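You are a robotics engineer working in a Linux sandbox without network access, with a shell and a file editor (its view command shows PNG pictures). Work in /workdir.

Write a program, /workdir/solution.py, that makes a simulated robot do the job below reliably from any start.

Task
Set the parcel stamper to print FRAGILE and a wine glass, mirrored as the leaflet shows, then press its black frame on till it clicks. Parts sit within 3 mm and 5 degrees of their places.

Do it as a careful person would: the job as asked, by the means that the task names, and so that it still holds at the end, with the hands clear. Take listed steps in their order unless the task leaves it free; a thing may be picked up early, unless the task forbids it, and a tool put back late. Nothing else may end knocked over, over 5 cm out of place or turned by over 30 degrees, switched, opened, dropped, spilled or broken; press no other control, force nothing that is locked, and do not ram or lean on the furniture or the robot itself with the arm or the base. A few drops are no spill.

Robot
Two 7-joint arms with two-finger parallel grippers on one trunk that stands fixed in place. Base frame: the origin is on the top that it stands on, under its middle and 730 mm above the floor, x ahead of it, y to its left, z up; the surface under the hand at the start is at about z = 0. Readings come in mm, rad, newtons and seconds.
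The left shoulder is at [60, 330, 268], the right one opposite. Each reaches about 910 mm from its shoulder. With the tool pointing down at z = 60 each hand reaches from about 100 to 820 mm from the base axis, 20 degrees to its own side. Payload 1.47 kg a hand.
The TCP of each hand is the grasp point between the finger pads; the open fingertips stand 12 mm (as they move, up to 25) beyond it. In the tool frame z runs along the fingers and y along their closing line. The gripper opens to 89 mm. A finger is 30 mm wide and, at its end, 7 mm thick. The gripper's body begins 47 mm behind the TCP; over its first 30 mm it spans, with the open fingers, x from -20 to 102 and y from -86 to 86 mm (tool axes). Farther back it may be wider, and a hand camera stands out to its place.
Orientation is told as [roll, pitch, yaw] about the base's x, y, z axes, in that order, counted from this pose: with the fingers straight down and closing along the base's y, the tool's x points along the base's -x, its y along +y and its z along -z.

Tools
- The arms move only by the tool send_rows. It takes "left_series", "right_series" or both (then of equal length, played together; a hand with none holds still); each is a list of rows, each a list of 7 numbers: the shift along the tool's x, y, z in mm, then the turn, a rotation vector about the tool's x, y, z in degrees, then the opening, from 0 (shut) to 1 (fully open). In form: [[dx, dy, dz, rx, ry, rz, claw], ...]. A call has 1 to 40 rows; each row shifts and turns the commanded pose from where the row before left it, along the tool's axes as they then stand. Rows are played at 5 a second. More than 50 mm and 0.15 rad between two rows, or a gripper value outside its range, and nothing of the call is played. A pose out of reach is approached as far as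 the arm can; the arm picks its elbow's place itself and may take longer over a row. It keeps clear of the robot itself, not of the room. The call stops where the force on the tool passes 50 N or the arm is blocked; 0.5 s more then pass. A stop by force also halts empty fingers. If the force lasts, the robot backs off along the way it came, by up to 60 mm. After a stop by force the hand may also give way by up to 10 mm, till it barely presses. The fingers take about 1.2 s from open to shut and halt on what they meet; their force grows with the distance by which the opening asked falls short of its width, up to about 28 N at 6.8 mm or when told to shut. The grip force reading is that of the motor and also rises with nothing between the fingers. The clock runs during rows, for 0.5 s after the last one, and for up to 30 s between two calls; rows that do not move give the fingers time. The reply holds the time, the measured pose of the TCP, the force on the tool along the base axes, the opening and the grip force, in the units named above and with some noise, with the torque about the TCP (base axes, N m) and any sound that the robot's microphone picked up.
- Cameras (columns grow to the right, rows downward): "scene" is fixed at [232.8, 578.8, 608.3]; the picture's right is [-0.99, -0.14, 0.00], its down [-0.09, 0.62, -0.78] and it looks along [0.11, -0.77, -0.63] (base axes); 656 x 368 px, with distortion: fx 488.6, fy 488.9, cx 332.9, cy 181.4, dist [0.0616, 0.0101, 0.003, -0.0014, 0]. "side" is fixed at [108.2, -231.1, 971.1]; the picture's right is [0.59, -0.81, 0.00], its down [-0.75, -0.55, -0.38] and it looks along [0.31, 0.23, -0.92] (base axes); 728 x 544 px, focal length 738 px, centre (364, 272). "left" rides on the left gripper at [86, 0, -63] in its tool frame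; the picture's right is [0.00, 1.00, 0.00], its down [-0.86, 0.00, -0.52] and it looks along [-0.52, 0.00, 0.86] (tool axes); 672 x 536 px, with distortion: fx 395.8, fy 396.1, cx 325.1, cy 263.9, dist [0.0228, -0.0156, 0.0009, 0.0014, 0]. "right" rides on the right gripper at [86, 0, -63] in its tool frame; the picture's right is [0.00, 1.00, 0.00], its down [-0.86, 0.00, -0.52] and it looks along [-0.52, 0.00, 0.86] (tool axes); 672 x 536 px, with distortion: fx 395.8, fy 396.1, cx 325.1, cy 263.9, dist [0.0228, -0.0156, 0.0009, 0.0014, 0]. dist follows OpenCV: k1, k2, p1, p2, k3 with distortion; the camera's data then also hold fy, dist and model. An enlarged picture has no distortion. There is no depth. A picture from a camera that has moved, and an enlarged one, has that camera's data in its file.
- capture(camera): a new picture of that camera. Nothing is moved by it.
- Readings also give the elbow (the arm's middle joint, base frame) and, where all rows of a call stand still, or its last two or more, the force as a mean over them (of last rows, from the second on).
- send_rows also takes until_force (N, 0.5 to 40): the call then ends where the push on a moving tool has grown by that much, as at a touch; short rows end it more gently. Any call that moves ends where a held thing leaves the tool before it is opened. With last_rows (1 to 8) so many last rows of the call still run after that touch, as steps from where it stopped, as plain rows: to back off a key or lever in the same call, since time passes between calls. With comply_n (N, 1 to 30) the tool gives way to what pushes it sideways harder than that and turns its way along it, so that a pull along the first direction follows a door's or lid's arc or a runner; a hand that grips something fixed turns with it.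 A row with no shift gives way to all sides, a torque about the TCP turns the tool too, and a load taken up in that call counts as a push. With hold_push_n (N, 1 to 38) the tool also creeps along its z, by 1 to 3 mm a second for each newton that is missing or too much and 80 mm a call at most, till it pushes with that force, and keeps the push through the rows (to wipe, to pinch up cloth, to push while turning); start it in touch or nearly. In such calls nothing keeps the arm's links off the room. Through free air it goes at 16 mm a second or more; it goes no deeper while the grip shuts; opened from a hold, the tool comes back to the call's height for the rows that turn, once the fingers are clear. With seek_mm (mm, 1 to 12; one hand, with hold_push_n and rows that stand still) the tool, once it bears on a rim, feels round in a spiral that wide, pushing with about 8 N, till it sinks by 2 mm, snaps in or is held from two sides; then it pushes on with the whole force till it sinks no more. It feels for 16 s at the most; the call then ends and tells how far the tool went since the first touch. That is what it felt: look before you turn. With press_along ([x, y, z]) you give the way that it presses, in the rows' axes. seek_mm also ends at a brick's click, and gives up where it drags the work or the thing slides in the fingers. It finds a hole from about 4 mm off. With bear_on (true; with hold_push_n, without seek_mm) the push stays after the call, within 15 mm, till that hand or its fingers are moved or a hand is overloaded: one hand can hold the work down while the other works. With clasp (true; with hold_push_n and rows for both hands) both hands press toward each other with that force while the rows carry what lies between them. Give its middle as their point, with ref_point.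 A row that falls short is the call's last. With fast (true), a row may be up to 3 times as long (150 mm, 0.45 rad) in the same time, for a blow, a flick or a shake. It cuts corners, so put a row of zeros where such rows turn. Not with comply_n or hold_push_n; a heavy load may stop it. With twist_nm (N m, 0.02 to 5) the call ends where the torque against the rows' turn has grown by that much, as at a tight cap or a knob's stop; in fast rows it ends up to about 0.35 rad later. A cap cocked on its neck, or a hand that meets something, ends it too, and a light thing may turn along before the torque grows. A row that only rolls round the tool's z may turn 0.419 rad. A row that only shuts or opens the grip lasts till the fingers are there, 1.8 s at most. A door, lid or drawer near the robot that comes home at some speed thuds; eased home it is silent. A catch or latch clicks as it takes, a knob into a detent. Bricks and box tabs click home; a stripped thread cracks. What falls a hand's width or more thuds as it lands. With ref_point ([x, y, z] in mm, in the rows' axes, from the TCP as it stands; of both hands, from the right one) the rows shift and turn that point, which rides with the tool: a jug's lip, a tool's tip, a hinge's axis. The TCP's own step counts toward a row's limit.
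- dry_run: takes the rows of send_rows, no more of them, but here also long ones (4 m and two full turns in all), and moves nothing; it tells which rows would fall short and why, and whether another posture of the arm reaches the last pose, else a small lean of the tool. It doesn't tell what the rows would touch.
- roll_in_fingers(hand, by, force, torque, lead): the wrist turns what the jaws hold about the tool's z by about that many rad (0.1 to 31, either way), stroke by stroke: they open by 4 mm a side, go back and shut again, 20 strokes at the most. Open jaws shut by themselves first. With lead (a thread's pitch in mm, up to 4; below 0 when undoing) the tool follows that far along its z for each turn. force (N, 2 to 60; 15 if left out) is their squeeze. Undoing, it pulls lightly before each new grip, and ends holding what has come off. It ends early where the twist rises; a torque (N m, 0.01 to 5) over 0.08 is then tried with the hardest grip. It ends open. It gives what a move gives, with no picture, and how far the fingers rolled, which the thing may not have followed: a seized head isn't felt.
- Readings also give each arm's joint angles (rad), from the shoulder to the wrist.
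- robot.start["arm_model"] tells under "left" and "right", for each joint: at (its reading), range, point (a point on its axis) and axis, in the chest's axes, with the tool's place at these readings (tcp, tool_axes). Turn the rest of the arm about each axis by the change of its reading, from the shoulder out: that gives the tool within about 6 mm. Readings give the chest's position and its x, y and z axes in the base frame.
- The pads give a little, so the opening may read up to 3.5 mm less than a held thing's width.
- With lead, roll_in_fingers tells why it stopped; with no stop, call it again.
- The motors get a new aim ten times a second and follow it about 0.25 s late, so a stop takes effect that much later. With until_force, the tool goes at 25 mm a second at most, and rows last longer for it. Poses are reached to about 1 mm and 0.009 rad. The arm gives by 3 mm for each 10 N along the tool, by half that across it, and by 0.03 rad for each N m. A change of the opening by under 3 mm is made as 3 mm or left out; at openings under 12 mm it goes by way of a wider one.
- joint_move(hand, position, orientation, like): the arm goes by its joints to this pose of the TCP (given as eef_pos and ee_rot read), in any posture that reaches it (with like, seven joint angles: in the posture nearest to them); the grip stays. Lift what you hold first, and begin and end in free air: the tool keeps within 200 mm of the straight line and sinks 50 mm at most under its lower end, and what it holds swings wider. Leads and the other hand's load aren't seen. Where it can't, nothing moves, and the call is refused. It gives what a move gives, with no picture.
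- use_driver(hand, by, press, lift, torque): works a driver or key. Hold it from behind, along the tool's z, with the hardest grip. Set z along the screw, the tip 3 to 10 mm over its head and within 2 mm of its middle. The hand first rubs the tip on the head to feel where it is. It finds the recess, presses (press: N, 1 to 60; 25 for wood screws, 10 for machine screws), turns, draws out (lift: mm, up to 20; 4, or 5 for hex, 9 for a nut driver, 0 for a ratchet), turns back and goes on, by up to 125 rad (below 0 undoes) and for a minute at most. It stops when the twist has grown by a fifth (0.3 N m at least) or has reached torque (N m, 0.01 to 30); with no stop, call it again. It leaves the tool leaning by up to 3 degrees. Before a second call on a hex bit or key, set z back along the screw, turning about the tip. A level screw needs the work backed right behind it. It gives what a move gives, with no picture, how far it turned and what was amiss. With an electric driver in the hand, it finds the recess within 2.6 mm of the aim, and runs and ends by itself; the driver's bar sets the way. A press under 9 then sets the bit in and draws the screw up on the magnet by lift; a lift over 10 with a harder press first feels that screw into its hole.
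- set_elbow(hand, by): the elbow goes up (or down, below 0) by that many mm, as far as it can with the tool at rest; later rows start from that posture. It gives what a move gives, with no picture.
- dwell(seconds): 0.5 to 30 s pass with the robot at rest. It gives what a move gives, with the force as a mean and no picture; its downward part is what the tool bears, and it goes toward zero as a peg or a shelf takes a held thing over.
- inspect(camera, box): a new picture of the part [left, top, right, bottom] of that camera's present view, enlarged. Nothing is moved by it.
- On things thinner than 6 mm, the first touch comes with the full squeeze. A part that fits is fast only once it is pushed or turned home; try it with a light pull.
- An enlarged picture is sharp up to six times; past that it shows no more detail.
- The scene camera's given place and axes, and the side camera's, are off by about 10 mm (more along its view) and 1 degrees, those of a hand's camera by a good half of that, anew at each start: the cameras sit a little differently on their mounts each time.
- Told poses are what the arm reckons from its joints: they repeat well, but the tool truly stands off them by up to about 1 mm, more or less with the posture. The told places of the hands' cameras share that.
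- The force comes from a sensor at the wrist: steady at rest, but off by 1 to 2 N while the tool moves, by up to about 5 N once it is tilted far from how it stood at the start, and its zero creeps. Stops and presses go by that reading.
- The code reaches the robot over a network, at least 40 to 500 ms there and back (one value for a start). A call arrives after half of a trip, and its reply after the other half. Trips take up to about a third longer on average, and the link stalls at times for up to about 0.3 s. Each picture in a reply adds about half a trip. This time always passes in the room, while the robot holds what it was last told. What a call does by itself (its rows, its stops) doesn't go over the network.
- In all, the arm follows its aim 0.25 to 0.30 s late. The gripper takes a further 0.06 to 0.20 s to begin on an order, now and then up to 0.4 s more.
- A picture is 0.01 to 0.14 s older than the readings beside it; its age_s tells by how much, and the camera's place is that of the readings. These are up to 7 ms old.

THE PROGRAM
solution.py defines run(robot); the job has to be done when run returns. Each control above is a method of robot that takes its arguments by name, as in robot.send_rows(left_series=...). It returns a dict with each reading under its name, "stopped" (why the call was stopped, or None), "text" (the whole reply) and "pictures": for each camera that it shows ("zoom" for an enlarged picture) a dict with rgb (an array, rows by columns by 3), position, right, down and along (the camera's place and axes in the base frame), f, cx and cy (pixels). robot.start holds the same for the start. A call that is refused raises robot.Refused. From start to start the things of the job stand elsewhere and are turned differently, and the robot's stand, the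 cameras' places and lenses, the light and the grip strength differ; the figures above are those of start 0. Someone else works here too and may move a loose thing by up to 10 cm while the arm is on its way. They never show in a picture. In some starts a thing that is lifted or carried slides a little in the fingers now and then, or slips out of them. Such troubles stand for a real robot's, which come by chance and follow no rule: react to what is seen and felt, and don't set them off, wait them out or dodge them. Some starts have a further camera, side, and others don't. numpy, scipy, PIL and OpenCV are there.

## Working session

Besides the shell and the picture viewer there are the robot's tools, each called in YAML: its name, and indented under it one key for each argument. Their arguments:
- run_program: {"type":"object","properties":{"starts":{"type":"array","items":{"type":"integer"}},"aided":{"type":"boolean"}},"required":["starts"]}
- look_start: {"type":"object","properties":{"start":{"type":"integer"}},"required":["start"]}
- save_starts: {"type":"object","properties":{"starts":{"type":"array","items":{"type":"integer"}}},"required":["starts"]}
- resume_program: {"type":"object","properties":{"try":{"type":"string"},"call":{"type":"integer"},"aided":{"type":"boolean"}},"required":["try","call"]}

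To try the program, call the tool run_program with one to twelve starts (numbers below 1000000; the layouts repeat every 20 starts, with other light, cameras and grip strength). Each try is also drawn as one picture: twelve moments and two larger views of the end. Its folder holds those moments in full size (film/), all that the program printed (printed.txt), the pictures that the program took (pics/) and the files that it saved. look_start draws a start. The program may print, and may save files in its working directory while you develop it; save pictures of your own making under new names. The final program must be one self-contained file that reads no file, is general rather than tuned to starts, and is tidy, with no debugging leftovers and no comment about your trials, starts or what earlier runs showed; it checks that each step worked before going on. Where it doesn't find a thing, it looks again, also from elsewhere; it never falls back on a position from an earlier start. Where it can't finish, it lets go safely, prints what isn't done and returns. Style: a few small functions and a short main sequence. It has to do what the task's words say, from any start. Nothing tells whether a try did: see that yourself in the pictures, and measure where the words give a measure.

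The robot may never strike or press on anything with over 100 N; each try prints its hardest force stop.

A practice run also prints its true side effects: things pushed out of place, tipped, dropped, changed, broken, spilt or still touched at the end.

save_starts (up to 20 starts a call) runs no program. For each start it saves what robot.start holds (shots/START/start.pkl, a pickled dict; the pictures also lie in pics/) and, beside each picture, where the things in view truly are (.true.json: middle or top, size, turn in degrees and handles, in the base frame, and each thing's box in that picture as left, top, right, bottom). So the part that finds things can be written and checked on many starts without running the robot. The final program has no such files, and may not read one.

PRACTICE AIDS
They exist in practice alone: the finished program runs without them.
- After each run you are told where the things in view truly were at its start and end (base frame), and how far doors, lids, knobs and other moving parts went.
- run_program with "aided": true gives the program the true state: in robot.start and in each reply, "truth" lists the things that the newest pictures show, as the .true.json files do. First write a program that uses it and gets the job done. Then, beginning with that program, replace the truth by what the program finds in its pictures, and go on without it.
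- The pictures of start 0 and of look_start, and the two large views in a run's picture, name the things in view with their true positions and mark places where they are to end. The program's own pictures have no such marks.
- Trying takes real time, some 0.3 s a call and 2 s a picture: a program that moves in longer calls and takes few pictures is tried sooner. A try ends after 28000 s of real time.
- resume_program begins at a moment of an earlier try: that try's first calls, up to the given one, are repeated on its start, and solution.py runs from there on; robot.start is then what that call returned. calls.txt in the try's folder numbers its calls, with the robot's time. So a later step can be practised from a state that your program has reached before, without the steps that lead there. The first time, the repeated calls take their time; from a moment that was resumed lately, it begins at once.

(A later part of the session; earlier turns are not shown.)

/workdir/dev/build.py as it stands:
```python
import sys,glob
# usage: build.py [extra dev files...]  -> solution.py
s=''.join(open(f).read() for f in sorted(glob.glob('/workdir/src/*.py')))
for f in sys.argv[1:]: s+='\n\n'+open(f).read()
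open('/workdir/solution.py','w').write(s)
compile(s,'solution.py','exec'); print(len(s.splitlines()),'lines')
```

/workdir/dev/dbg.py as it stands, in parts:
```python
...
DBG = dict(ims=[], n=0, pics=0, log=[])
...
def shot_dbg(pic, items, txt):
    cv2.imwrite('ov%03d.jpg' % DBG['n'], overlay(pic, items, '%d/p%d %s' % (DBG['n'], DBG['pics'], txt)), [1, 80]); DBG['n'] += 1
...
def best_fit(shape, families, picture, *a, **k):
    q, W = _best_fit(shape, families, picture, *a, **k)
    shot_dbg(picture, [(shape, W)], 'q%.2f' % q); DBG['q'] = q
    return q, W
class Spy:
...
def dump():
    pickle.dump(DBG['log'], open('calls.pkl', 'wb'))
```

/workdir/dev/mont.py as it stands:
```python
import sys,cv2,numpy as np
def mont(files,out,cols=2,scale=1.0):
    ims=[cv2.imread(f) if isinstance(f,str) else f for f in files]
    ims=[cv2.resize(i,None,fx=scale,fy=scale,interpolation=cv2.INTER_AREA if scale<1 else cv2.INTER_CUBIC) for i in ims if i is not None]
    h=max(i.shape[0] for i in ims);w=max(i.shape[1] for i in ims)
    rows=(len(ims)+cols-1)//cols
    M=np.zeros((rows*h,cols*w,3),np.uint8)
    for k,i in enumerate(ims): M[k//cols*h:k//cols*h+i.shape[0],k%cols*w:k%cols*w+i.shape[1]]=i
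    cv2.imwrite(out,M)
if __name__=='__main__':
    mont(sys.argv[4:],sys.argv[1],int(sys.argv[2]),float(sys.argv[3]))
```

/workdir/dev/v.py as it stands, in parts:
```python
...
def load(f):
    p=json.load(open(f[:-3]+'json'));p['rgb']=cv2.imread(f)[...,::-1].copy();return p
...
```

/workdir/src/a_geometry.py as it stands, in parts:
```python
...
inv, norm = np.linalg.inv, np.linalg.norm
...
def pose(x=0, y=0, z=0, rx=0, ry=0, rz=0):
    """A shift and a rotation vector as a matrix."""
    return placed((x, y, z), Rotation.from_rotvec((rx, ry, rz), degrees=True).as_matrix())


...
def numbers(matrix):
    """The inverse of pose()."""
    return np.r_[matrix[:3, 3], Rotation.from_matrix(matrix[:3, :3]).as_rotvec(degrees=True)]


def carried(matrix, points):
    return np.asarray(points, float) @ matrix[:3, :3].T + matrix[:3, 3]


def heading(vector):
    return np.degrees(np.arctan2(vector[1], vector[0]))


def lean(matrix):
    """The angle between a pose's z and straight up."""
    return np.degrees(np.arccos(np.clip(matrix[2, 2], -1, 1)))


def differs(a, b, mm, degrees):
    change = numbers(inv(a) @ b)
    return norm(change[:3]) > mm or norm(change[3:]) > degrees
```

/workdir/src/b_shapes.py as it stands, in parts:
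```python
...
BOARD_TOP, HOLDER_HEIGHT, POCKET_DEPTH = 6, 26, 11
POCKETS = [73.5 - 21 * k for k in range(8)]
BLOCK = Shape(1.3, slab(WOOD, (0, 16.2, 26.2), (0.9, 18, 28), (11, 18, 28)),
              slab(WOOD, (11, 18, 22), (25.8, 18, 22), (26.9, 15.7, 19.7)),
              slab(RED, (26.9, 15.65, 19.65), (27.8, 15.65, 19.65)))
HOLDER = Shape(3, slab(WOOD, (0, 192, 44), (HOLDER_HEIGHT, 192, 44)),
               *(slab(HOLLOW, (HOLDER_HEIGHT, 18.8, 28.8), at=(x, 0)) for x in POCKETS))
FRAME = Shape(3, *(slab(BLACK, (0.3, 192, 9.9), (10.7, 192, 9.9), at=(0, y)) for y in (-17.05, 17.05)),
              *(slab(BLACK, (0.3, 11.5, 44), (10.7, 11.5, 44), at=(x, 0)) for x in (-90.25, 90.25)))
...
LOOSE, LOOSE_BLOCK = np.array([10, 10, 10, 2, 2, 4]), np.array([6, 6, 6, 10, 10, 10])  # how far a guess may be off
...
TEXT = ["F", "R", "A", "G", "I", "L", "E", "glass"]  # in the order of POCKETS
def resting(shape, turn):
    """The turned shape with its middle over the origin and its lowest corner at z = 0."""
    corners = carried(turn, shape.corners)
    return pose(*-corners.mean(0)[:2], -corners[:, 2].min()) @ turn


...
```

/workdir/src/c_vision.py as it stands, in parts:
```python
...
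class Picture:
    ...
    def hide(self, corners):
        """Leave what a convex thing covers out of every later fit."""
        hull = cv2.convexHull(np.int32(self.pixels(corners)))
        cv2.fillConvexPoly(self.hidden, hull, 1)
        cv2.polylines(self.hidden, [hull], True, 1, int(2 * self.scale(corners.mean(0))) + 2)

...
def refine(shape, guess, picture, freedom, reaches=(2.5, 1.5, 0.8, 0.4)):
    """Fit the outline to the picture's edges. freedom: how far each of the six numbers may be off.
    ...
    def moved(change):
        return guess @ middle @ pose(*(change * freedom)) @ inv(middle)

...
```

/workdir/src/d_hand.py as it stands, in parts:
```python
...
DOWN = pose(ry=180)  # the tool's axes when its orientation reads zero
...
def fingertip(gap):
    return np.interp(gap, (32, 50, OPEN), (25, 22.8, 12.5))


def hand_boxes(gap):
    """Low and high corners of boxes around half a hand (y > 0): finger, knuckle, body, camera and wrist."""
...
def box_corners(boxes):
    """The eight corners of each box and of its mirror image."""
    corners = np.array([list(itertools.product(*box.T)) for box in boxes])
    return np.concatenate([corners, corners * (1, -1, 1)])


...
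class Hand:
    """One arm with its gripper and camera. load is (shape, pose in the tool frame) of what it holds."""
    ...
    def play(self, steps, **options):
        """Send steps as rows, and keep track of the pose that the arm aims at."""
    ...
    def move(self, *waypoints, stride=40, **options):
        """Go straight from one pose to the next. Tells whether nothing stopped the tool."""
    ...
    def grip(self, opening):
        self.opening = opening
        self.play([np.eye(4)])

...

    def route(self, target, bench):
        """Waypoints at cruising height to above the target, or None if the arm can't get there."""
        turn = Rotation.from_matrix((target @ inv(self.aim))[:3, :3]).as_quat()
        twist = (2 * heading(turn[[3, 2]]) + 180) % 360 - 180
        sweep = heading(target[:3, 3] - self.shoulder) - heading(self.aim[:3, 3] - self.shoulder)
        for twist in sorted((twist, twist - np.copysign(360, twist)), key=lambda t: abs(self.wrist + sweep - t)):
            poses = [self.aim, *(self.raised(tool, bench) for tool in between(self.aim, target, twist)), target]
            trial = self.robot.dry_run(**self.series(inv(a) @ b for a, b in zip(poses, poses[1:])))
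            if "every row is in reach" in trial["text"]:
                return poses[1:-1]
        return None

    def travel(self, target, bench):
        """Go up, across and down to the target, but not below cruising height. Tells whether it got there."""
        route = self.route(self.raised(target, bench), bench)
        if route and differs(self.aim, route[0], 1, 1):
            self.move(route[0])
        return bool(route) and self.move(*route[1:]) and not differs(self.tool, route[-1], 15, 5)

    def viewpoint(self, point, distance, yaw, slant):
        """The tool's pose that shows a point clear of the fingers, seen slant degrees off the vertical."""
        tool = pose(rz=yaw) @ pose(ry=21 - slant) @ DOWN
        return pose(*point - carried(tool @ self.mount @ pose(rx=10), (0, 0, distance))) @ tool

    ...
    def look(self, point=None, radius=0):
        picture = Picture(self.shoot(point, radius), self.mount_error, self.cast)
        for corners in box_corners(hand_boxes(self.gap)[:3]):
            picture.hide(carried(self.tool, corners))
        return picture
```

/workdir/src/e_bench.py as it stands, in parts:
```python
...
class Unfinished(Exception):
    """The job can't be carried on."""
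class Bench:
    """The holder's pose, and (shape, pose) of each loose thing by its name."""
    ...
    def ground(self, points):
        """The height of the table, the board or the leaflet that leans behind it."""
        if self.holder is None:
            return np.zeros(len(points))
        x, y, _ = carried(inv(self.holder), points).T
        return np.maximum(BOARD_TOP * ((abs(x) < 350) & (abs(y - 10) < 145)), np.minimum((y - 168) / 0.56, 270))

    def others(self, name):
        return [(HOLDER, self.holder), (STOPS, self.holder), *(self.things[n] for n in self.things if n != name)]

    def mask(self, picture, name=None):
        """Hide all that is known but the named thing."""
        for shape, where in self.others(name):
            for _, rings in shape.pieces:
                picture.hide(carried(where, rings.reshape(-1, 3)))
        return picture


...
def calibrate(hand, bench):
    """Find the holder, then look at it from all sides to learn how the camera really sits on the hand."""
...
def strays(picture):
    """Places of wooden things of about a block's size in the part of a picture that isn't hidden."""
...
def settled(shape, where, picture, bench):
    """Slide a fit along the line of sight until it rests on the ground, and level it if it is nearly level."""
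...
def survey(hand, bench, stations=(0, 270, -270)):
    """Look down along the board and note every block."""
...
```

View /workdir/dev/m1.png

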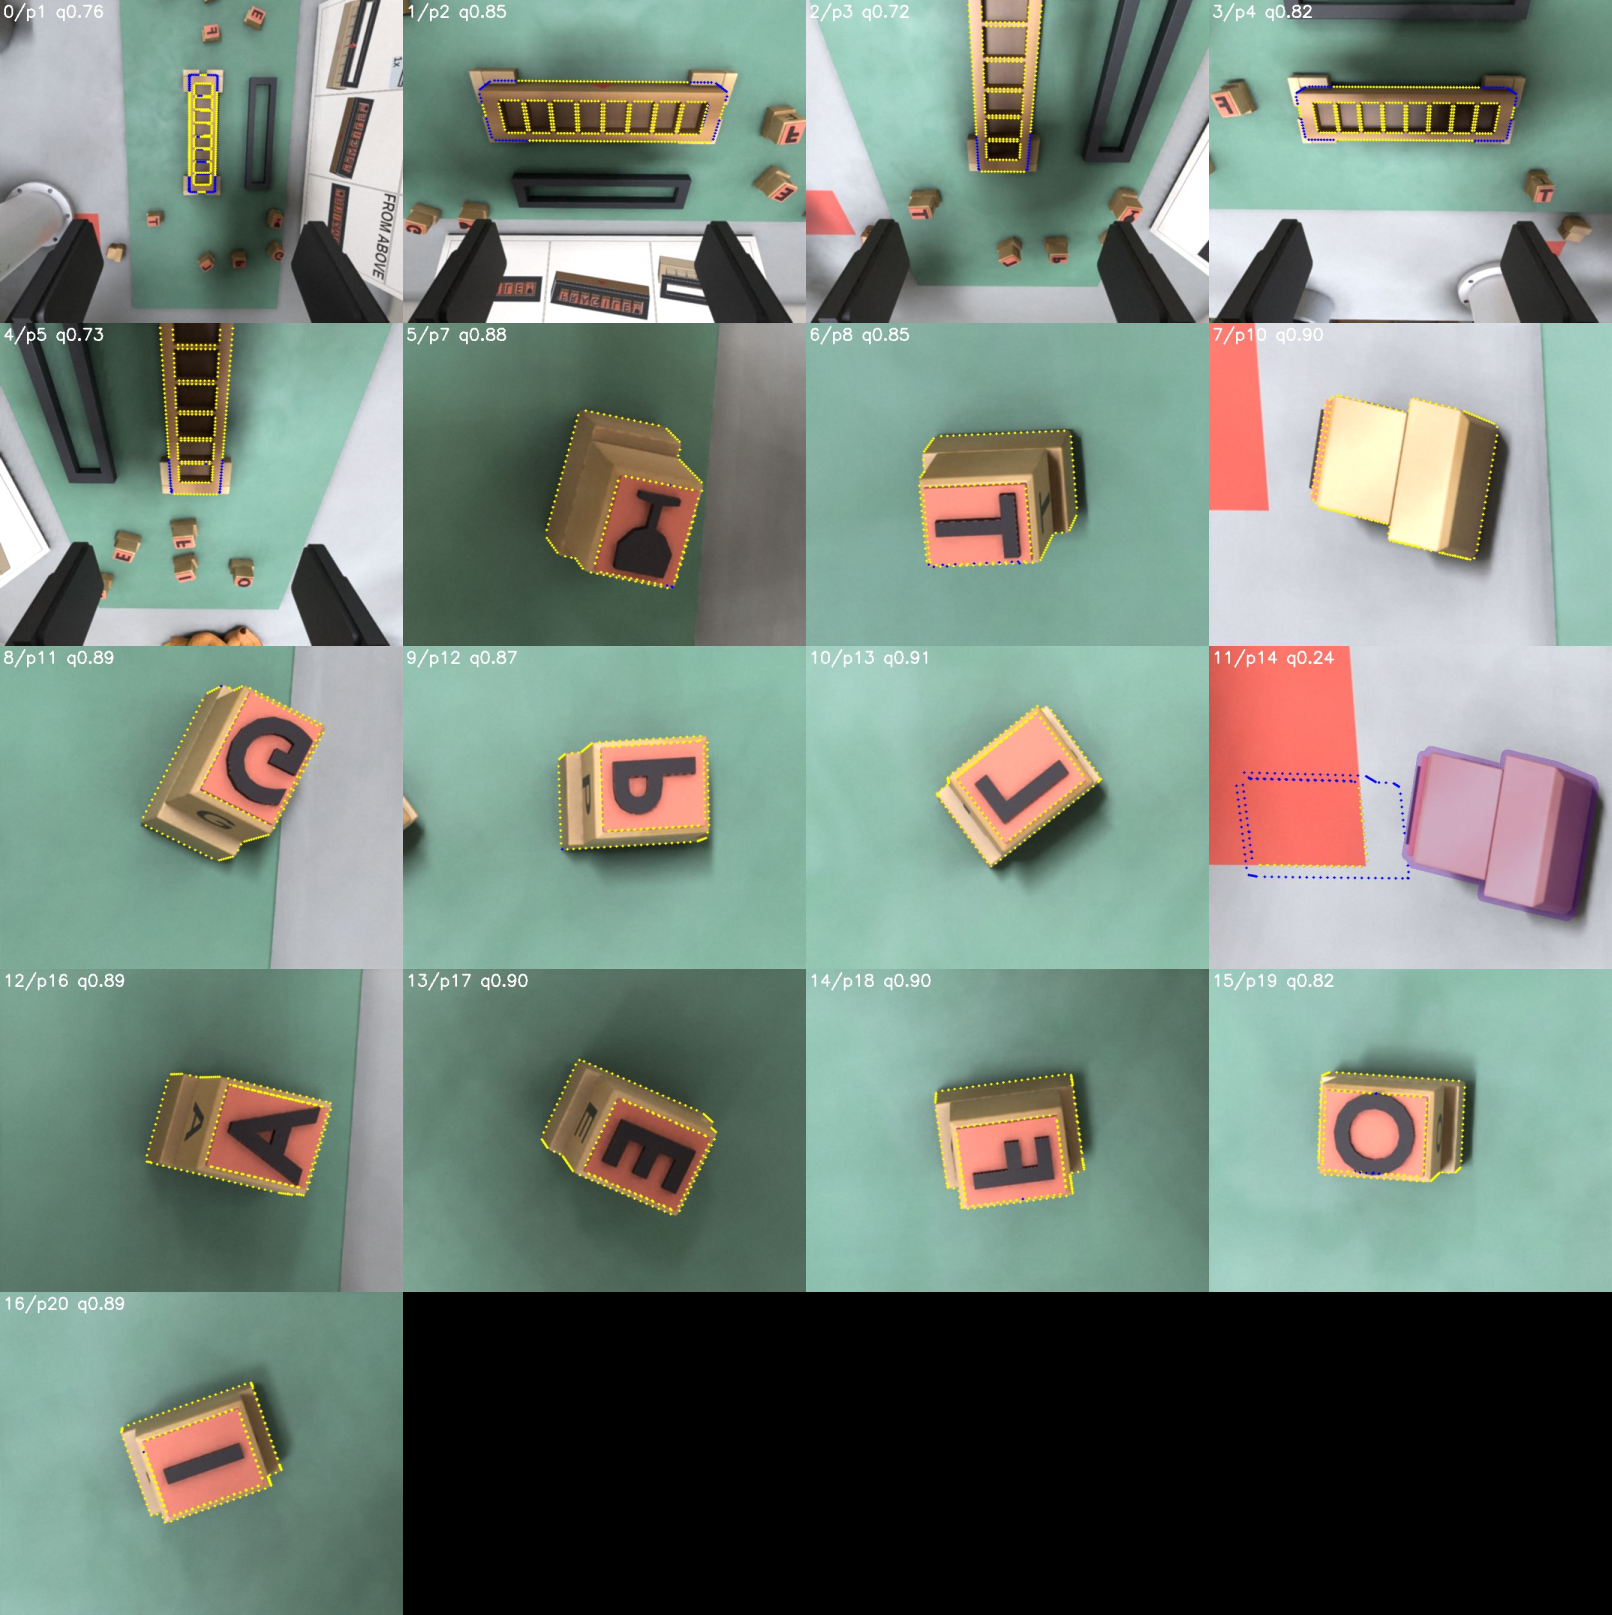

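```bash
cd /workdir && cat > src/f_handling.py <<'E'


# ---------------------------------------------------------------- picking up and setting down

def grasp(cost, width, turn, pitch, along, height):
    """A way to hold a thing: (cost, width between the fingers, the tool's pose in the thing's frame)."""
    return cost, width, pose(rz=turn) @ pose(along, 0, height, rx=180) @ pose(z=0, ry=pitch) @ pose(z=-fingertip(width))


# Only the first two fit beside a block in the next pocket. The others serve to move, stand up or turn over a block.
GRASPS = {
    BLOCK: [grasp(0, 22, 0, 0, -5, 15), grasp(0, 22, 180, 0, 5, 15),
            *(grasp(2, 22, turn, 0, along, 15) for turn in (0, 180) for along in (-9, 0, 9)),
            *(grasp(2, 18, turn, 0, along, 15) for turn in (90, 270) for along in (-12, 0, 12)),
            *(grasp(4, 22, turn, -32, 7, 14.8) for turn in (0, 180)),
            *(grasp(4, 18, turn, -42, 4, 14) for turn in (90, 270)),
            *(grasp(6, 28, turn, 90 * side, 5 * side, 10) for turn in (0, 180) for side in (-1, 1)),
            *(grasp(6, 18, turn, 101 * side, 4 * side, 13) for turn in (90, 270) for side in (-1, 1)),
            *(grasp(8, 28, turn, -122, 2, 12) for turn in (0, 180))],
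    FRAME: [grasp(abs(along) / 25, 44, turn, 0, along, 3) for turn in (0, 180) for along in (0, -25, 25, -50, 50)],
}
RESTS = {BLOCK: [resting(BLOCK, pose(rx=rx, ry=ry)) for rx, ry in (
    (0, 0), (10, 0), (-10, 0), (0, 90), (0, -90), (101, 0), (-101, 0))], FRAME: [np.eye(4)]}


def room(tool, gap, bench, name):
    """How near the hand comes to the ground or to any thing but the named one on its way in along its z."""
    boxes = hand_boxes(gap)
    corners = carried(tool, box_corners(boxes).reshape(-1, 3))
    points = np.vstack([carried(inv(tool) @ where, shape.points) for shape, where in bench.others(name)])
    points[:, 1], boxes[:, 0, 2] = abs(points[:, 1]), -1000
    outside = np.maximum(boxes[:, None, 0] - points, points - boxes[:, None, 1]).max(2)
    return min(outside.min(), (corners[:, 2] - bench.ground(corners)).min())


def awkwardness(hand, tool, bench):
    """A cost for low parts of the hand far beyond the board's ends, and for a wrist near its stop."""
    corners = carried(inv(bench.holder) @ tool, box_corners(hand_boxes(30)).reshape(-1, 3))
    outreach = abs(corners[corners[:, 2] < 110, 0]).max(initial=0)
    return max(outreach - 410, 0) / 35 + max(abs(hand.twists(tool)[0][0]) - 140, 0) / 50


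def choose_grasp(hand, bench, name, shape, where, limit=np.inf):
    """The cheapest grasp that has room and is in reach, as (cost, width, opening, pose), or None."""
    options = []
    for (cost, width, offset), spare in itertools.product(GRASPS[shape], (9, 4.5)):
        tool = where @ offset
        if cost < limit and lean(tool) > 112 and (space := room(tool, width + spare, bench, name)) > 0.8:
            extra = awkwardness(hand, tool, bench) + max(3 - space, 0) / 3 + (spare < 9) / 2
            options.append((cost + extra, (cost, width, width + spare, offset)))
    options = [option for _, option in sorted(options, key=lambda option: option[0])]
    return next((option for option in options if hand.route(where @ option[3], bench)), None)


def sight(hand, bench, name):
    """Look at a thing from where the hand is. Returns its pose, or None if it or a block near it has moved."""
    shape, where = bench.things[name]
    picture = bench.mask(hand.look(carried(where, shape.corners.mean(0)), 70 if shape is BLOCK else 150), name)
    quality, seen = best_fit(shape, [[where]], picture, 8, LOOSE_BLOCK / 2)
    seen = settled(shape, seen, picture, bench)
    picture.hide(carried(seen, shape.corners))
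    intruders = [spot for spot in strays(picture) if norm(spot - seen[:3, 3]) < 55]
    return None if quality < 0.5 or intruders or differs(where, seen, 8, 12) else seen


def pick(hand, bench, name):
    """One attempt to take a thing. What isn't where it was seen is forgotten. Returns the grasp's cost."""
    shape, where = bench.things[name]
    choice = choose_grasp(hand, bench, name, shape, where)
    if not choice:
        raise Unfinished(f"there is no room to grasp {name}")
    cost, width, opening, offset = choice
    hand.grip(opening)
    seen = hand.travel(where @ offset @ pose(z=-50), bench) and sight(hand, bench, name)
    del bench.things[name]
    if seen is None or seen is False:
        return None
    target = seen @ offset
    hand.move(target @ pose(z=-40))
    if hand.move(target, stride=3, until_force=6):
        hand.grip(0)
        if -4 < hand.gap - width < 2:
            hand.load = shape, inv(hand.tool) @ seen
            hand.move(pose(z=30) @ hand.aim)
            return cost
    let_go(hand, opening)
    return None


def let_go(hand, opening):
    hand.load = None
    hand.grip(opening)
    hand.move(hand.aim @ pose(z=-40))


def measure_load(hand, bench, along):
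    """Carry the load to the bare board beside the holder and see how it sits in the fingers."""
    shape, held = hand.load
    upright = bench.holder @ pose(along, -75, rz=180 * (held[0, 0] < 0)) @ pose(rx=180)
    if not hand.travel(upright, bench) or not hand.holds():
        return False
    closing = abs(held[1, :3])
    picture = hand.look(carried(hand.tool @ held, shape.corners.mean(0)), 30 if shape is BLOCK else 150)
    guesses = [[hand.tool @ pose(z=15, ry=turn) @ pose(z=-15) @ held for turn in range(-20, 21, 5)]]
    quality, seen = best_fit(shape, guesses, picture, 10, np.r_[4 - 2.5 * closing, 0.3 + 6 * closing])
    if quality > 0.4:
        hand.load = shape, inv(hand.tool) @ seen
    return quality > 0.4


def free_spots(bench):
    """Places on the board, those with the most room around them first."""
    spots = carried(bench.holder, [(x, y, 0) for x in range(-270, 271, 30) for y in range(-105, 91, 15)])
    points = np.vstack([carried(where, shape.points[::4]) for shape, where in bench.others(None)])
    space = norm(spots[:, None, :2] - points[:, :2], axis=2).min(1)
    return spots[np.argsort(norm(spots - bench.holder[:3, 3], axis=1) / 10 - np.minimum(space, 70))][:25]


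def set_down(hand, bench, name, cost):
    """Put the load on the board, as nearly upright as can be, where it can be taken in a better way."""
    shape, held = hand.load
    opening = hand.gap + 9
    for rest, spot, yaw in itertools.product(RESTS[shape], free_spots(bench), range(-90, 270, 45)):
        where = pose(*spot, rz=yaw) @ rest
        tool = where @ inv(held)
        if (lean(tool) > 112 and room(tool, opening, bench, name) > 2 and awkwardness(hand, tool, bench) < 0.5
                and choose_grasp(hand, bench, name, shape, where, max(cost, 1)) and hand.travel(tool, bench)):
            hand.move(pose(z=8) @ tool)
            hand.move(pose(z=-3) @ tool, stride=1, until_force=4)
            bench.things[name] = shape, where if lean(where) > 20 else pose(*spot, rz=yaw)
            return let_go(hand, opening)
        if not hand.holds():
            return None
    raise Unfinished(f"there is no room to set {name} down")


# ---------------------------------------------------------------- the job

def seat(bench, name):
    return bench.holder @ pose(POCKETS[TEXT.index(name)], 0, HOLDER_HEIGHT - POCKET_DEPTH)


def insert(hand, bench, name):
    """One attempt to lower the held block into its pocket. It is let go only when it is right in."""
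    held = hand.load[1]
    if not hand.travel(seat(bench, name) @ inv(held), bench):
        return False
    picture = hand.look(seat(bench, name)[:3, 3], 60)
    picture.hide(carried(hand.tool @ held, BLOCK.corners))
    for shape, where in bench.things.values():
        picture.hide(carried(where, shape.corners))
    share, holder = refine(HOLDER, bench.holder, picture, np.array([1.5, 1.5, 0.7, 0.1, 0.1, 0.3]))
    target = holder @ inv(bench.holder) @ seat(bench, name) @ inv(held)
    print(name, "holder", round(share, 2), numbers(inv(bench.holder) @ holder)); shot_dbg(picture, [(HOLDER, holder)], name)
    hand.move(pose(z=POCKET_DEPTH + 4) @ target)
    hand.move(pose(z=-2) @ target, stride=1, until_force=10)
    print("   first", (hand.tool - target)[:3, 3], hand.stopped)
    if hand.tool[2, 3] - target[2, 3] > 4:
        hand.play([np.eye(4)] * 2, hold_push_n=12, seek_mm=3)
        print("   seek", (hand.tool - target)[:3, 3], hand.stopped, hand.text)
    if hand.tool[2, 3] - target[2, 3] > 4:
        hand.move(pose(z=25) @ hand.aim)
        return False
    let_go(hand, 30)
    bench.things[name] = BLOCK, seat(bench, name)
    return True


def set_block(hand, bench, name):
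    for _ in range(8):
        if name not in bench.things:
            survey(hand, bench)
        if not hand.holds():
            cost = pick(hand, bench, name)
        if hand.holds() and measure_load(hand, bench, POCKETS[TEXT.index(name)]):
            if name == "I" and hand.load[1][0, 3] * hand.load[1][0, 0] < 0:
                hand.load = BLOCK, hand.load[1] @ pose(rz=180)
            if room(seat(bench, name) @ inv(hand.load[1]), 30, bench, name) < 0.5:
                set_down(hand, bench, name, cost)
            elif insert(hand, bench, name):
                return
    raise Unfinished(f"{name} couldn't be set")
E
python3 - <<'E'
s=open('/workdir/src/d_hand.py').read()
old=s[s.index('    def route(self'):s.index('            poses = [self.aim, *(self.raised')]
new='''    def holds(self):
        if self.gap < 12:
            self.load = None
        return self.load is not None

    def twists(self, target):
        """The two ways round to the target as (the last joint's likely angle, turn about the vertical), best first."""
        turn = Rotation.from_matrix((target @ inv(self.aim))[:3, :3]).as_quat()
        twist = (2 * heading(turn[[3, 2]]) + 180) % 360 - 180
        sweep = heading(target[:3, 3] - self.shoulder) - heading(self.aim[:3, 3] - self.shoulder)
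        return sorted((abs(self.wrist + sweep - t), t) for t in (twist, twist - np.copysign(360, twist)))

    def route(self, target, bench):
        """Waypoints at cruising height to above the target, or None if the arm can't get there."""
        for _, twist in self.twists(target):
'''
s=s.replace(old,new)
open('/workdir/src/d_hand.py','w').write(s)
E
cat >> dev/dbg.py <<'E'
_measure_load = measure_load
def measure_load(hand, bench, *a):
    before = hand.load[1]; r = _measure_load(hand, bench, *a)
    print('   load', r, 'q%.2f' % DBG['q'], 'change', numbers(inv(before) @ hand.load[1]) if hand.load else None, 'gap', hand.gap)
    return r
_pick = pick
def pick(hand, bench, name):
    r = _pick(hand, bench, name); print('pick', name, r, 'gap', hand.gap, 'wrist', round(hand.wrist), hand.stopped or '', 'call', hand.robot.calls); return r
_set_down = set_down
def set_down(hand, bench, name, *a):
    t = time.time(); r = _set_down(hand, bench, name, *a); print('set_down', name, numbers(bench.things[name][1]) if name in bench.things else None, round(time.time() - t, 1)); return r
E
cat > dev/x1.py <<'E'
def run(robot):
    robot = Spy(robot)
    try:
        bench = Bench(); left, hand = Hand(robot, 'left'), Hand(robot, 'right')
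        left.travel(pose(280, 520, 330) @ DOWN, bench)
        calibrate(hand, bench)
        print('cast', hand.cast, 'mount', numbers(hand.mount_error), 'holder', numbers(bench.holder))
        survey(hand, bench)
        print(list(bench.things))
        for name in TEXT:
            set_block(hand, bench, name)
        hand.travel(hand.viewpoint(carried(bench.holder, (0, 50, 0)), 300, -90, 0), bench)
        hand.look()
        pickle.dump((hand.cast, hand.mount_error, bench.holder, {n: t[1] for n, t in bench.things.items()}), open('state.pkl', 'wb'))
    except Exception:
        print(traceback.format_exc())
    dump()
E
python3 dev/build.py dev/dbg.py dev/x1.py
```

```text
803 lines
```

run_program:
  starts: [0]

```text
start 0: the program ran to its end; ended at 324 s after 227 calls; force stops 0; side effects: none; picture: runs/007_start0/film.png
truly, at the start (base frame, mm): letter f block middle [473.0, 25.0, 21.0], turned -63.0 degrees; letter r block middle [374.0, -379.0, 21.0], turned 67.0 degrees; letter a block middle [476.0, 189.0, 21.0], turned 98.0 degrees; letter g block middle [492.0, -314.0, 21.0], turned -1.0 degrees; letter i block middle [398.0, 127.0, 21.0], turned 175.0 degrees; letter l block middle [242.0, -436.0, 21.0], turned 180.0 degrees; letter e block middle [331.0, 42.0, 21.0], turned -140.0 degrees; wine glass block middle [329.0, -257.0, 21.0], turned -69.0 degrees; retaining frame middle [462.0, -130.0, 12.0], turned -90.0 degrees; type holder middle [362.0, -130.0, 19.0], turned -90.0 degrees; leaflet middle [649.0, -121.0, 133.0], turned -91.0 degrees; green work board middle [372.0, -130.0, 9.0], turned -90.0 degrees; letter o block middle [302.0, 100.0, 21.0], turned -94.0 degrees; orange t-shirt middle [340.0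, 391.0, 31.0], its own corners (two of the hem, then the upper outer ends) [[353.0, 357.0, 7.0], [357.0, 384.0, 1.0], [425.0, 449.0, 1.0], [238.0, 363.0, 1.0]], the middle of its top edge [322.0, 435.0, 2.0], 21% lying open; letter t block middle [277.0, -280.0, 21.0], turned -87.0 degrees; letter p block middle [432.0, -360.0, 21.0], turned 94.0 degrees
truly, at the end (base frame, mm): letter f block middle [361.0, -204.0, 35.0], turned -90.0 degrees; letter r block middle [361.0, -183.0, 35.0], turned -90.0 degrees; letter a block middle [361.0, -162.0, 35.0], turned -90.0 degrees; letter g block middle [361.0, -141.0, 35.0], turned -90.0 degrees; letter i block middle [361.0, -120.0, 35.0], turned 90.0 degrees; letter l block middle [362.0, -99.0, 35.0], turned -90.0 degrees; letter e block middle [361.0, -78.0, 35.0], turned -90.0 degrees; wine glass block middle [361.0, -57.0, 35.0], turned -90.0 degrees; retaining frame middle [462.0, -130.0, 12.0], turned -90.0 degrees; type holder middle [361.0, -131.0, 19.0], turned -90.0 degrees; green work board middle [372.0, -130.0, 9.0], turned -90.0 degrees; letter t block middle [277.0, -280.0, 21.0], turned -87.0 degrees; letter p block middle [432.0, -360.0, 21.0], turned 94.0 degrees; leaflet middle [649.0, -121.0, 133.0], turned -91.0 degrees; red tape gun middle [251.0, 634.0, 29.0], turned 10.0 degrees; orange t-shirt middle [340.0, 391.0, 31.0], its own corners (two of the hem, then the upper outer ends) [[353.0, 357.0, 7.0], [357.0, 384.0, 1.0], [425.0, 449.0, 1.0], [238.0, 363.0, 1.0]], the middle of its top edge [322.0, 435.0, 2.0], 21% lying open
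-321.0, 562.0]
right joints allow a turn about the tool's z of: [4.014, -2.793]
the right tool went since the first touch: [-4.3, -0.8, -12.4]
chest position: [-0.0, -0.0, 268.0]
chest axes: [[1.0, 0.0, 0.0], [0.0, 1.0, 0.0], [0.0, 0.0, 1.0]]
stopped in row 2 (right hand): it sank and bears again, or is held from two sides; the commanded pose is now the measured one
pick I 0 gap 21.8 wrist 40  call 150
   load True q0.84 change [-0.04 -0.31 -1.91  0.11  1.53  0.09] gap 21.8
I holder 1.0 [ 0.66 -0.6   0.57  0.    0.02  0.06]
   first [-0.03 -0.38 -0.74] None
pick L 0 gap 21.8 wrist 126  call 171
   load True q0.83 change [-0.61  0.29  0.55 -0.04  0.95 -0.05] gap 21.8
L holder 0.98 [ 1.07 -0.62  0.59 -0.    0.02  0.06]
   first [ 0.13 -0.1  -1.07] None
pick E 0 gap 21.8 wrist -6  call 191
   load True q0.76 change [-1.27 -1.6   0.65  0.13 -0.98 -0.13] gap 21.8
E holder 0.68 [-0.37 -1.    0.45  0.   -0.02  0.04]
   first [-0.4   0.68  9.97] stopped in row 10 (right hand): the force on the tool changed by as much as was asked; the commanded pose now lies on the row's line, as far along as the tool got
   seek [-1.7  -0.52 -1.03] stopped in row 2 (right hand): it sank and bears again, or is held from two sides; the commanded pose is now the measured one t: 286.9
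left_eef_pos: [280.2, 520.1, 330.9]
left_ee_rot: [0.002, 0.002, 0.0]
left_contact_force: [0.3, 0.1, -0.6]
left_mean force: [0.37, 0.18, -0.5]
left_moment: [-0.02, 0.04, 0.01]
left_finger_gap: 88.8
left_grip_force: 0.1
left_joint angles: [0.843, -1.264, -0.726, 2.22, -0.757, 1.969, -2.911]
left_elbow: [-92.1, 552.9, 394.1]
right_eef_pos: [360.9, -72.7, 60.2]
right_ee_rot: [0.002, 0.011, -1.567]
right_contact_force: [0.3, 1.0, 0.7]
right_mean force: [-2.05, -0.99, 7.6]
right_moment: [-0.06, -0.11, -0.01]
right_finger_gap: 21.8
right_grip_force: 27.7
right_joint angles: [2.525, -0.265, -1.857, 2.503, -0.449, 0.602, -0.541]
right_elbow: [164.1, -342.1, 546.9]
right joints allow a turn about the tool's z of: [3.84, -2.967]
the right tool went since the first touch: [-1.3, -1.4, -10.8]
chest position: [-0.0, -0.0, 268.0]
chest axes: [[1.0, 0.0, 0.0], [0.0, 1.0, 0.0], [0.0, 0.0, 1.0]]
stopped in row 2 (right hand): it sank and bears again, or is held from two sides; the commanded pose is now the measured one
pick glass 0 gap 21.8 wrist 105  call 212
   load True q0.84 change [ 0.24 -0.42 -1.41 -0.08  1.29 -0.09] gap 21.8
glass holder 0.67 [ 1.24 -0.95  0.18  0.    0.01  0.1 ]
   first [ 0.1   0.23 -0.58] None
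```

```bash
cd /workdir && grep -v -E '^(left_|right_|chest|right joints|stopped in)' runs/007_start0/printed.txt | cut -c1-170; python3 dev/mont.py dev/m1.png 6 0.45 $(ls runs/007_start0/ov*.jpg | tail -24)
```

```text
cast [ 0.04 -0.05] mount [-4.94 -3.04 -1.12 -0.85 -0.02 -0.  ] holder [ 361.97 -128.16    6.     -0.     -0.    -90.05]
['F', 'T', 'glass', 'G', 'L', 'P', 'R', 'A', 'E', 'O', 'I']
pick F None gap 30.7 wrist 83  call 48
pick F 0 gap 21.8 wrist 154  call 69
   load True q0.83 change [ 0.5   0.49  0.36 -0.04  1.02 -0.04] gap 21.8
F holder 0.59 [ 1.19  0.43  0.52 -0.    0.01 -0.06]
   first [ 0.14 -0.14 -1.15] None
pick R 0 gap 21.8 wrist -21  call 89
   load True q0.80 change [-1.58  0.78  0.25 -0.03  0.99 -0.02] gap 21.8
R holder 0.61 [ 1.19  0.44  0.32 -0.01  0.   -0.06]
   first [0.21 0.23 3.09] stopped in row 17 (right hand): the force on the tool changed by as much as was asked; the commanded pose now lies on the row's line, as far alo
pick A 0 gap 21.8 wrist -50  call 109
   load True q0.80 change [-1.76  0.1   1.26 -0.01  2.01 -0.01] gap 21.8
A holder 0.88 [ 1.    0.54  0.63 -0.   -0.   -0.04]
   first [ 0.15  0.34 -0.44] None
pick G 0 gap 21.8 wrist -140  call 129
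   load True q0.66 change [-1.67 -1.81  1.16 -0.11 -1.06  0.1 ] gap 21.8
G holder 1.0 [-0.63  0.01  0.47  0.01 -0.04 -0.03]
   first [ 0.93  0.68 11.52] stopped in row 8 (right hand): the force on the tool changed by as much as was asked; the commanded pose now lies on the row's line, as far a
   seek [-2.77  0.28 -0.88] stopped in row 2 (right hand): it sank and bears again, or is held from two sides; the commanded pose is now the measured one t: 201.9
the right tool went since the first touch: [-4.3, -0.8, -12.4]
pick I 0 gap 21.8 wrist 40  call 150
   load True q0.84 change [-0.04 -0.31 -1.91  0.11  1.53  0.09] gap 21.8
I holder 1.0 [ 0.66 -0.6   0.57  0.    0.02  0.06]
   first [-0.03 -0.38 -0.74] None
pick L 0 gap 21.8 wrist 126  call 171
   load True q0.83 change [-0.61  0.29  0.55 -0.04  0.95 -0.05] gap 21.8
L holder 0.98 [ 1.07 -0.62  0.59 -0.    0.02  0.06]
   first [ 0.13 -0.1  -1.07] None
pick E 0 gap 21.8 wrist -6  call 191
   load True q0.76 change [-1.27 -1.6   0.65  0.13 -0.98 -0.13] gap 21.8
E holder 0.68 [-0.37 -1.    0.45  0.   -0.02  0.04]
   first [-0.4   0.68  9.97] stopped in row 10 (right hand): the force on the tool changed by as much as was asked; the commanded pose now lies on the row's line, as far 
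   seek [-1.7  -0.52 -1.03] stopped in row 2 (right hand): it sank and bears again, or is held from two sides; the commanded pose is now the measured one t: 286.9
the right tool went since the first touch: [-1.3, -1.4, -10.8]
pick glass 0 gap 21.8 wrist 105  call 212
   load True q0.84 change [ 0.24 -0.42 -1.41 -0.08  1.29 -0.09] gap 21.8
glass holder 0.67 [ 1.24 -0.95  0.18  0.    0.01  0.1 ]
   first [ 0.1   0.23 -0.58] None
```

View /workdir/dev/m1.png

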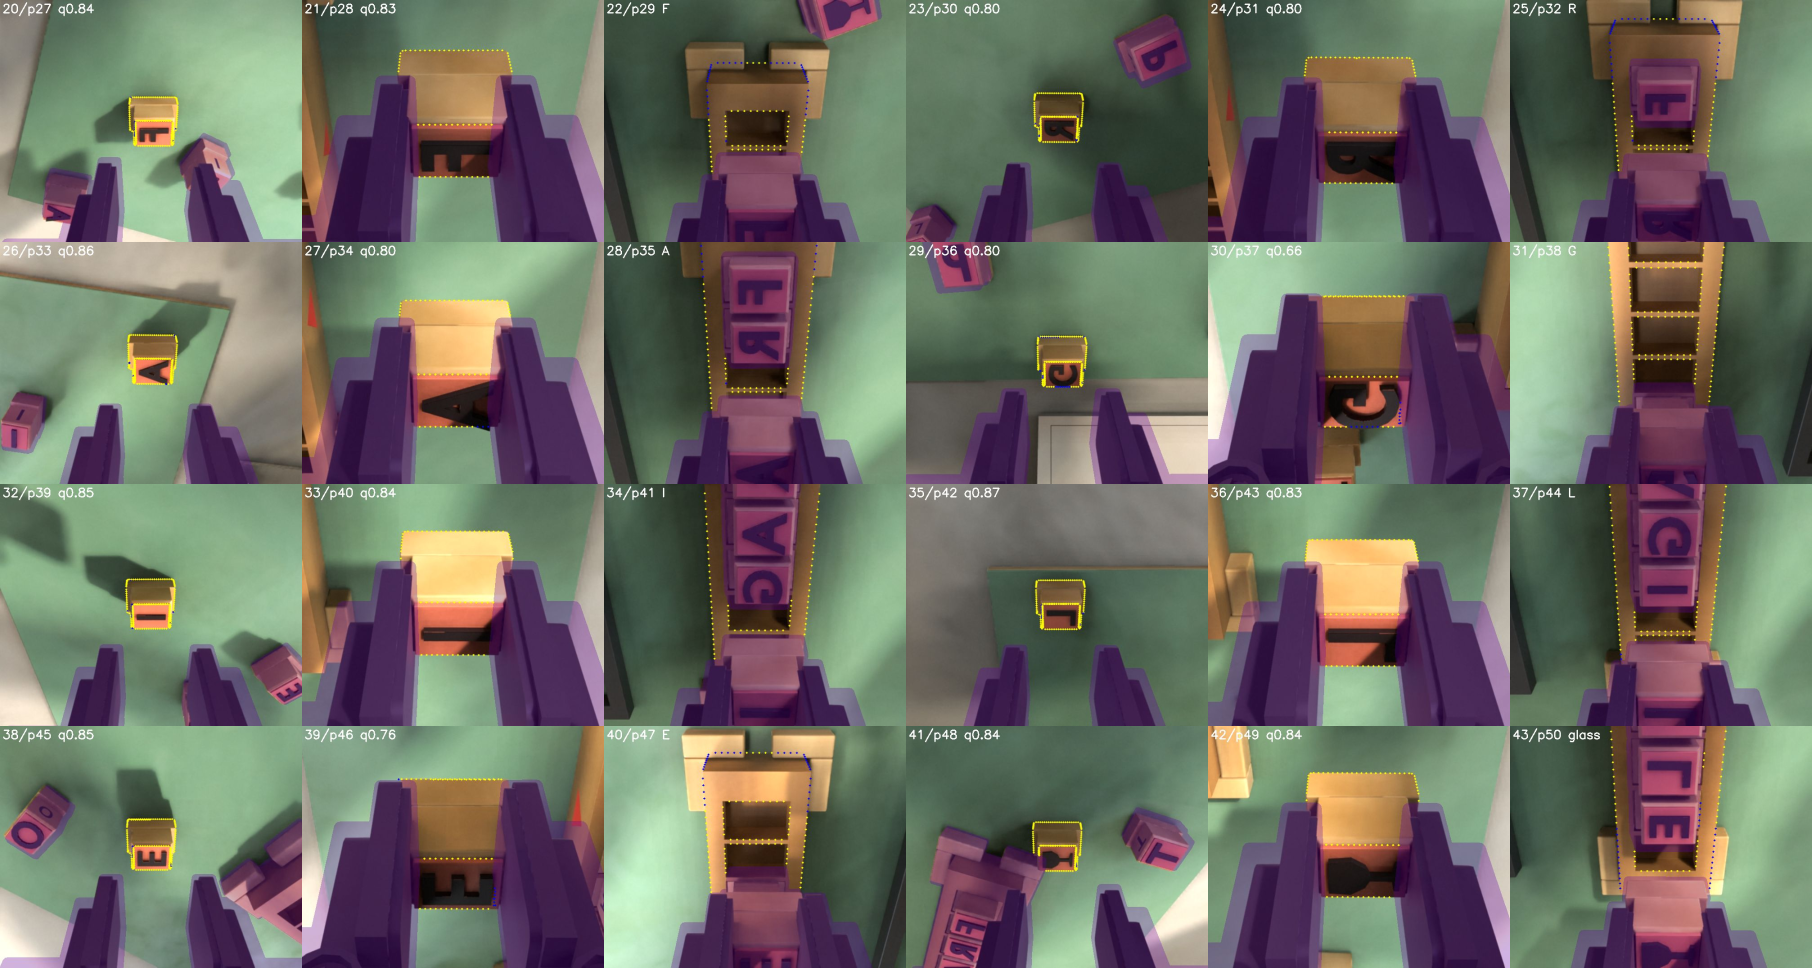

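```bash
cd /workdir && python3 dev/mont.py dev/m1.png 3 0.7 runs/007_start0/ov01[6-9].jpg runs/007_start0/ov020.jpg runs/007_start0/ov005.jpg; sed -n 40,72p runs/007_start0/calls.txt | tr '\n' ';'
```

```text
40 48.1 s send_rows;41 48.4 s dry_run;42 53.1 s send_rows;43 53.4 s inspect;44 54.5 s send_rows;45 58.1 s send_rows;46 59.7 s send_rows;47 61.6 s send_rows;48 62.9 s send_rows;49 63.1 s dry_run;50 64.0 s send_rows;51 68.8 s send_rows;52 69.0 s inspect;53 69.3 s dry_run;54 71.7 s send_rows;55 71.9 s inspect;56 72.3 s dry_run;57 75.9 s send_rows;58 76.1 s inspect;59 76.5 s inspect;60 77.2 s inspect;61 78.0 s dry_run;62 79.0 s send_rows;63 79.3 s dry_run;64 84.0 s send_rows;65 84.2 s inspect;66 85.4 s send_rows;67 89.0 s send_rows;68 90.3 s send_rows;69 91.3 s send_rows;70 91.5 s dry_run;71 92.5 s send_rows;72 95.4 s send_rows;
```

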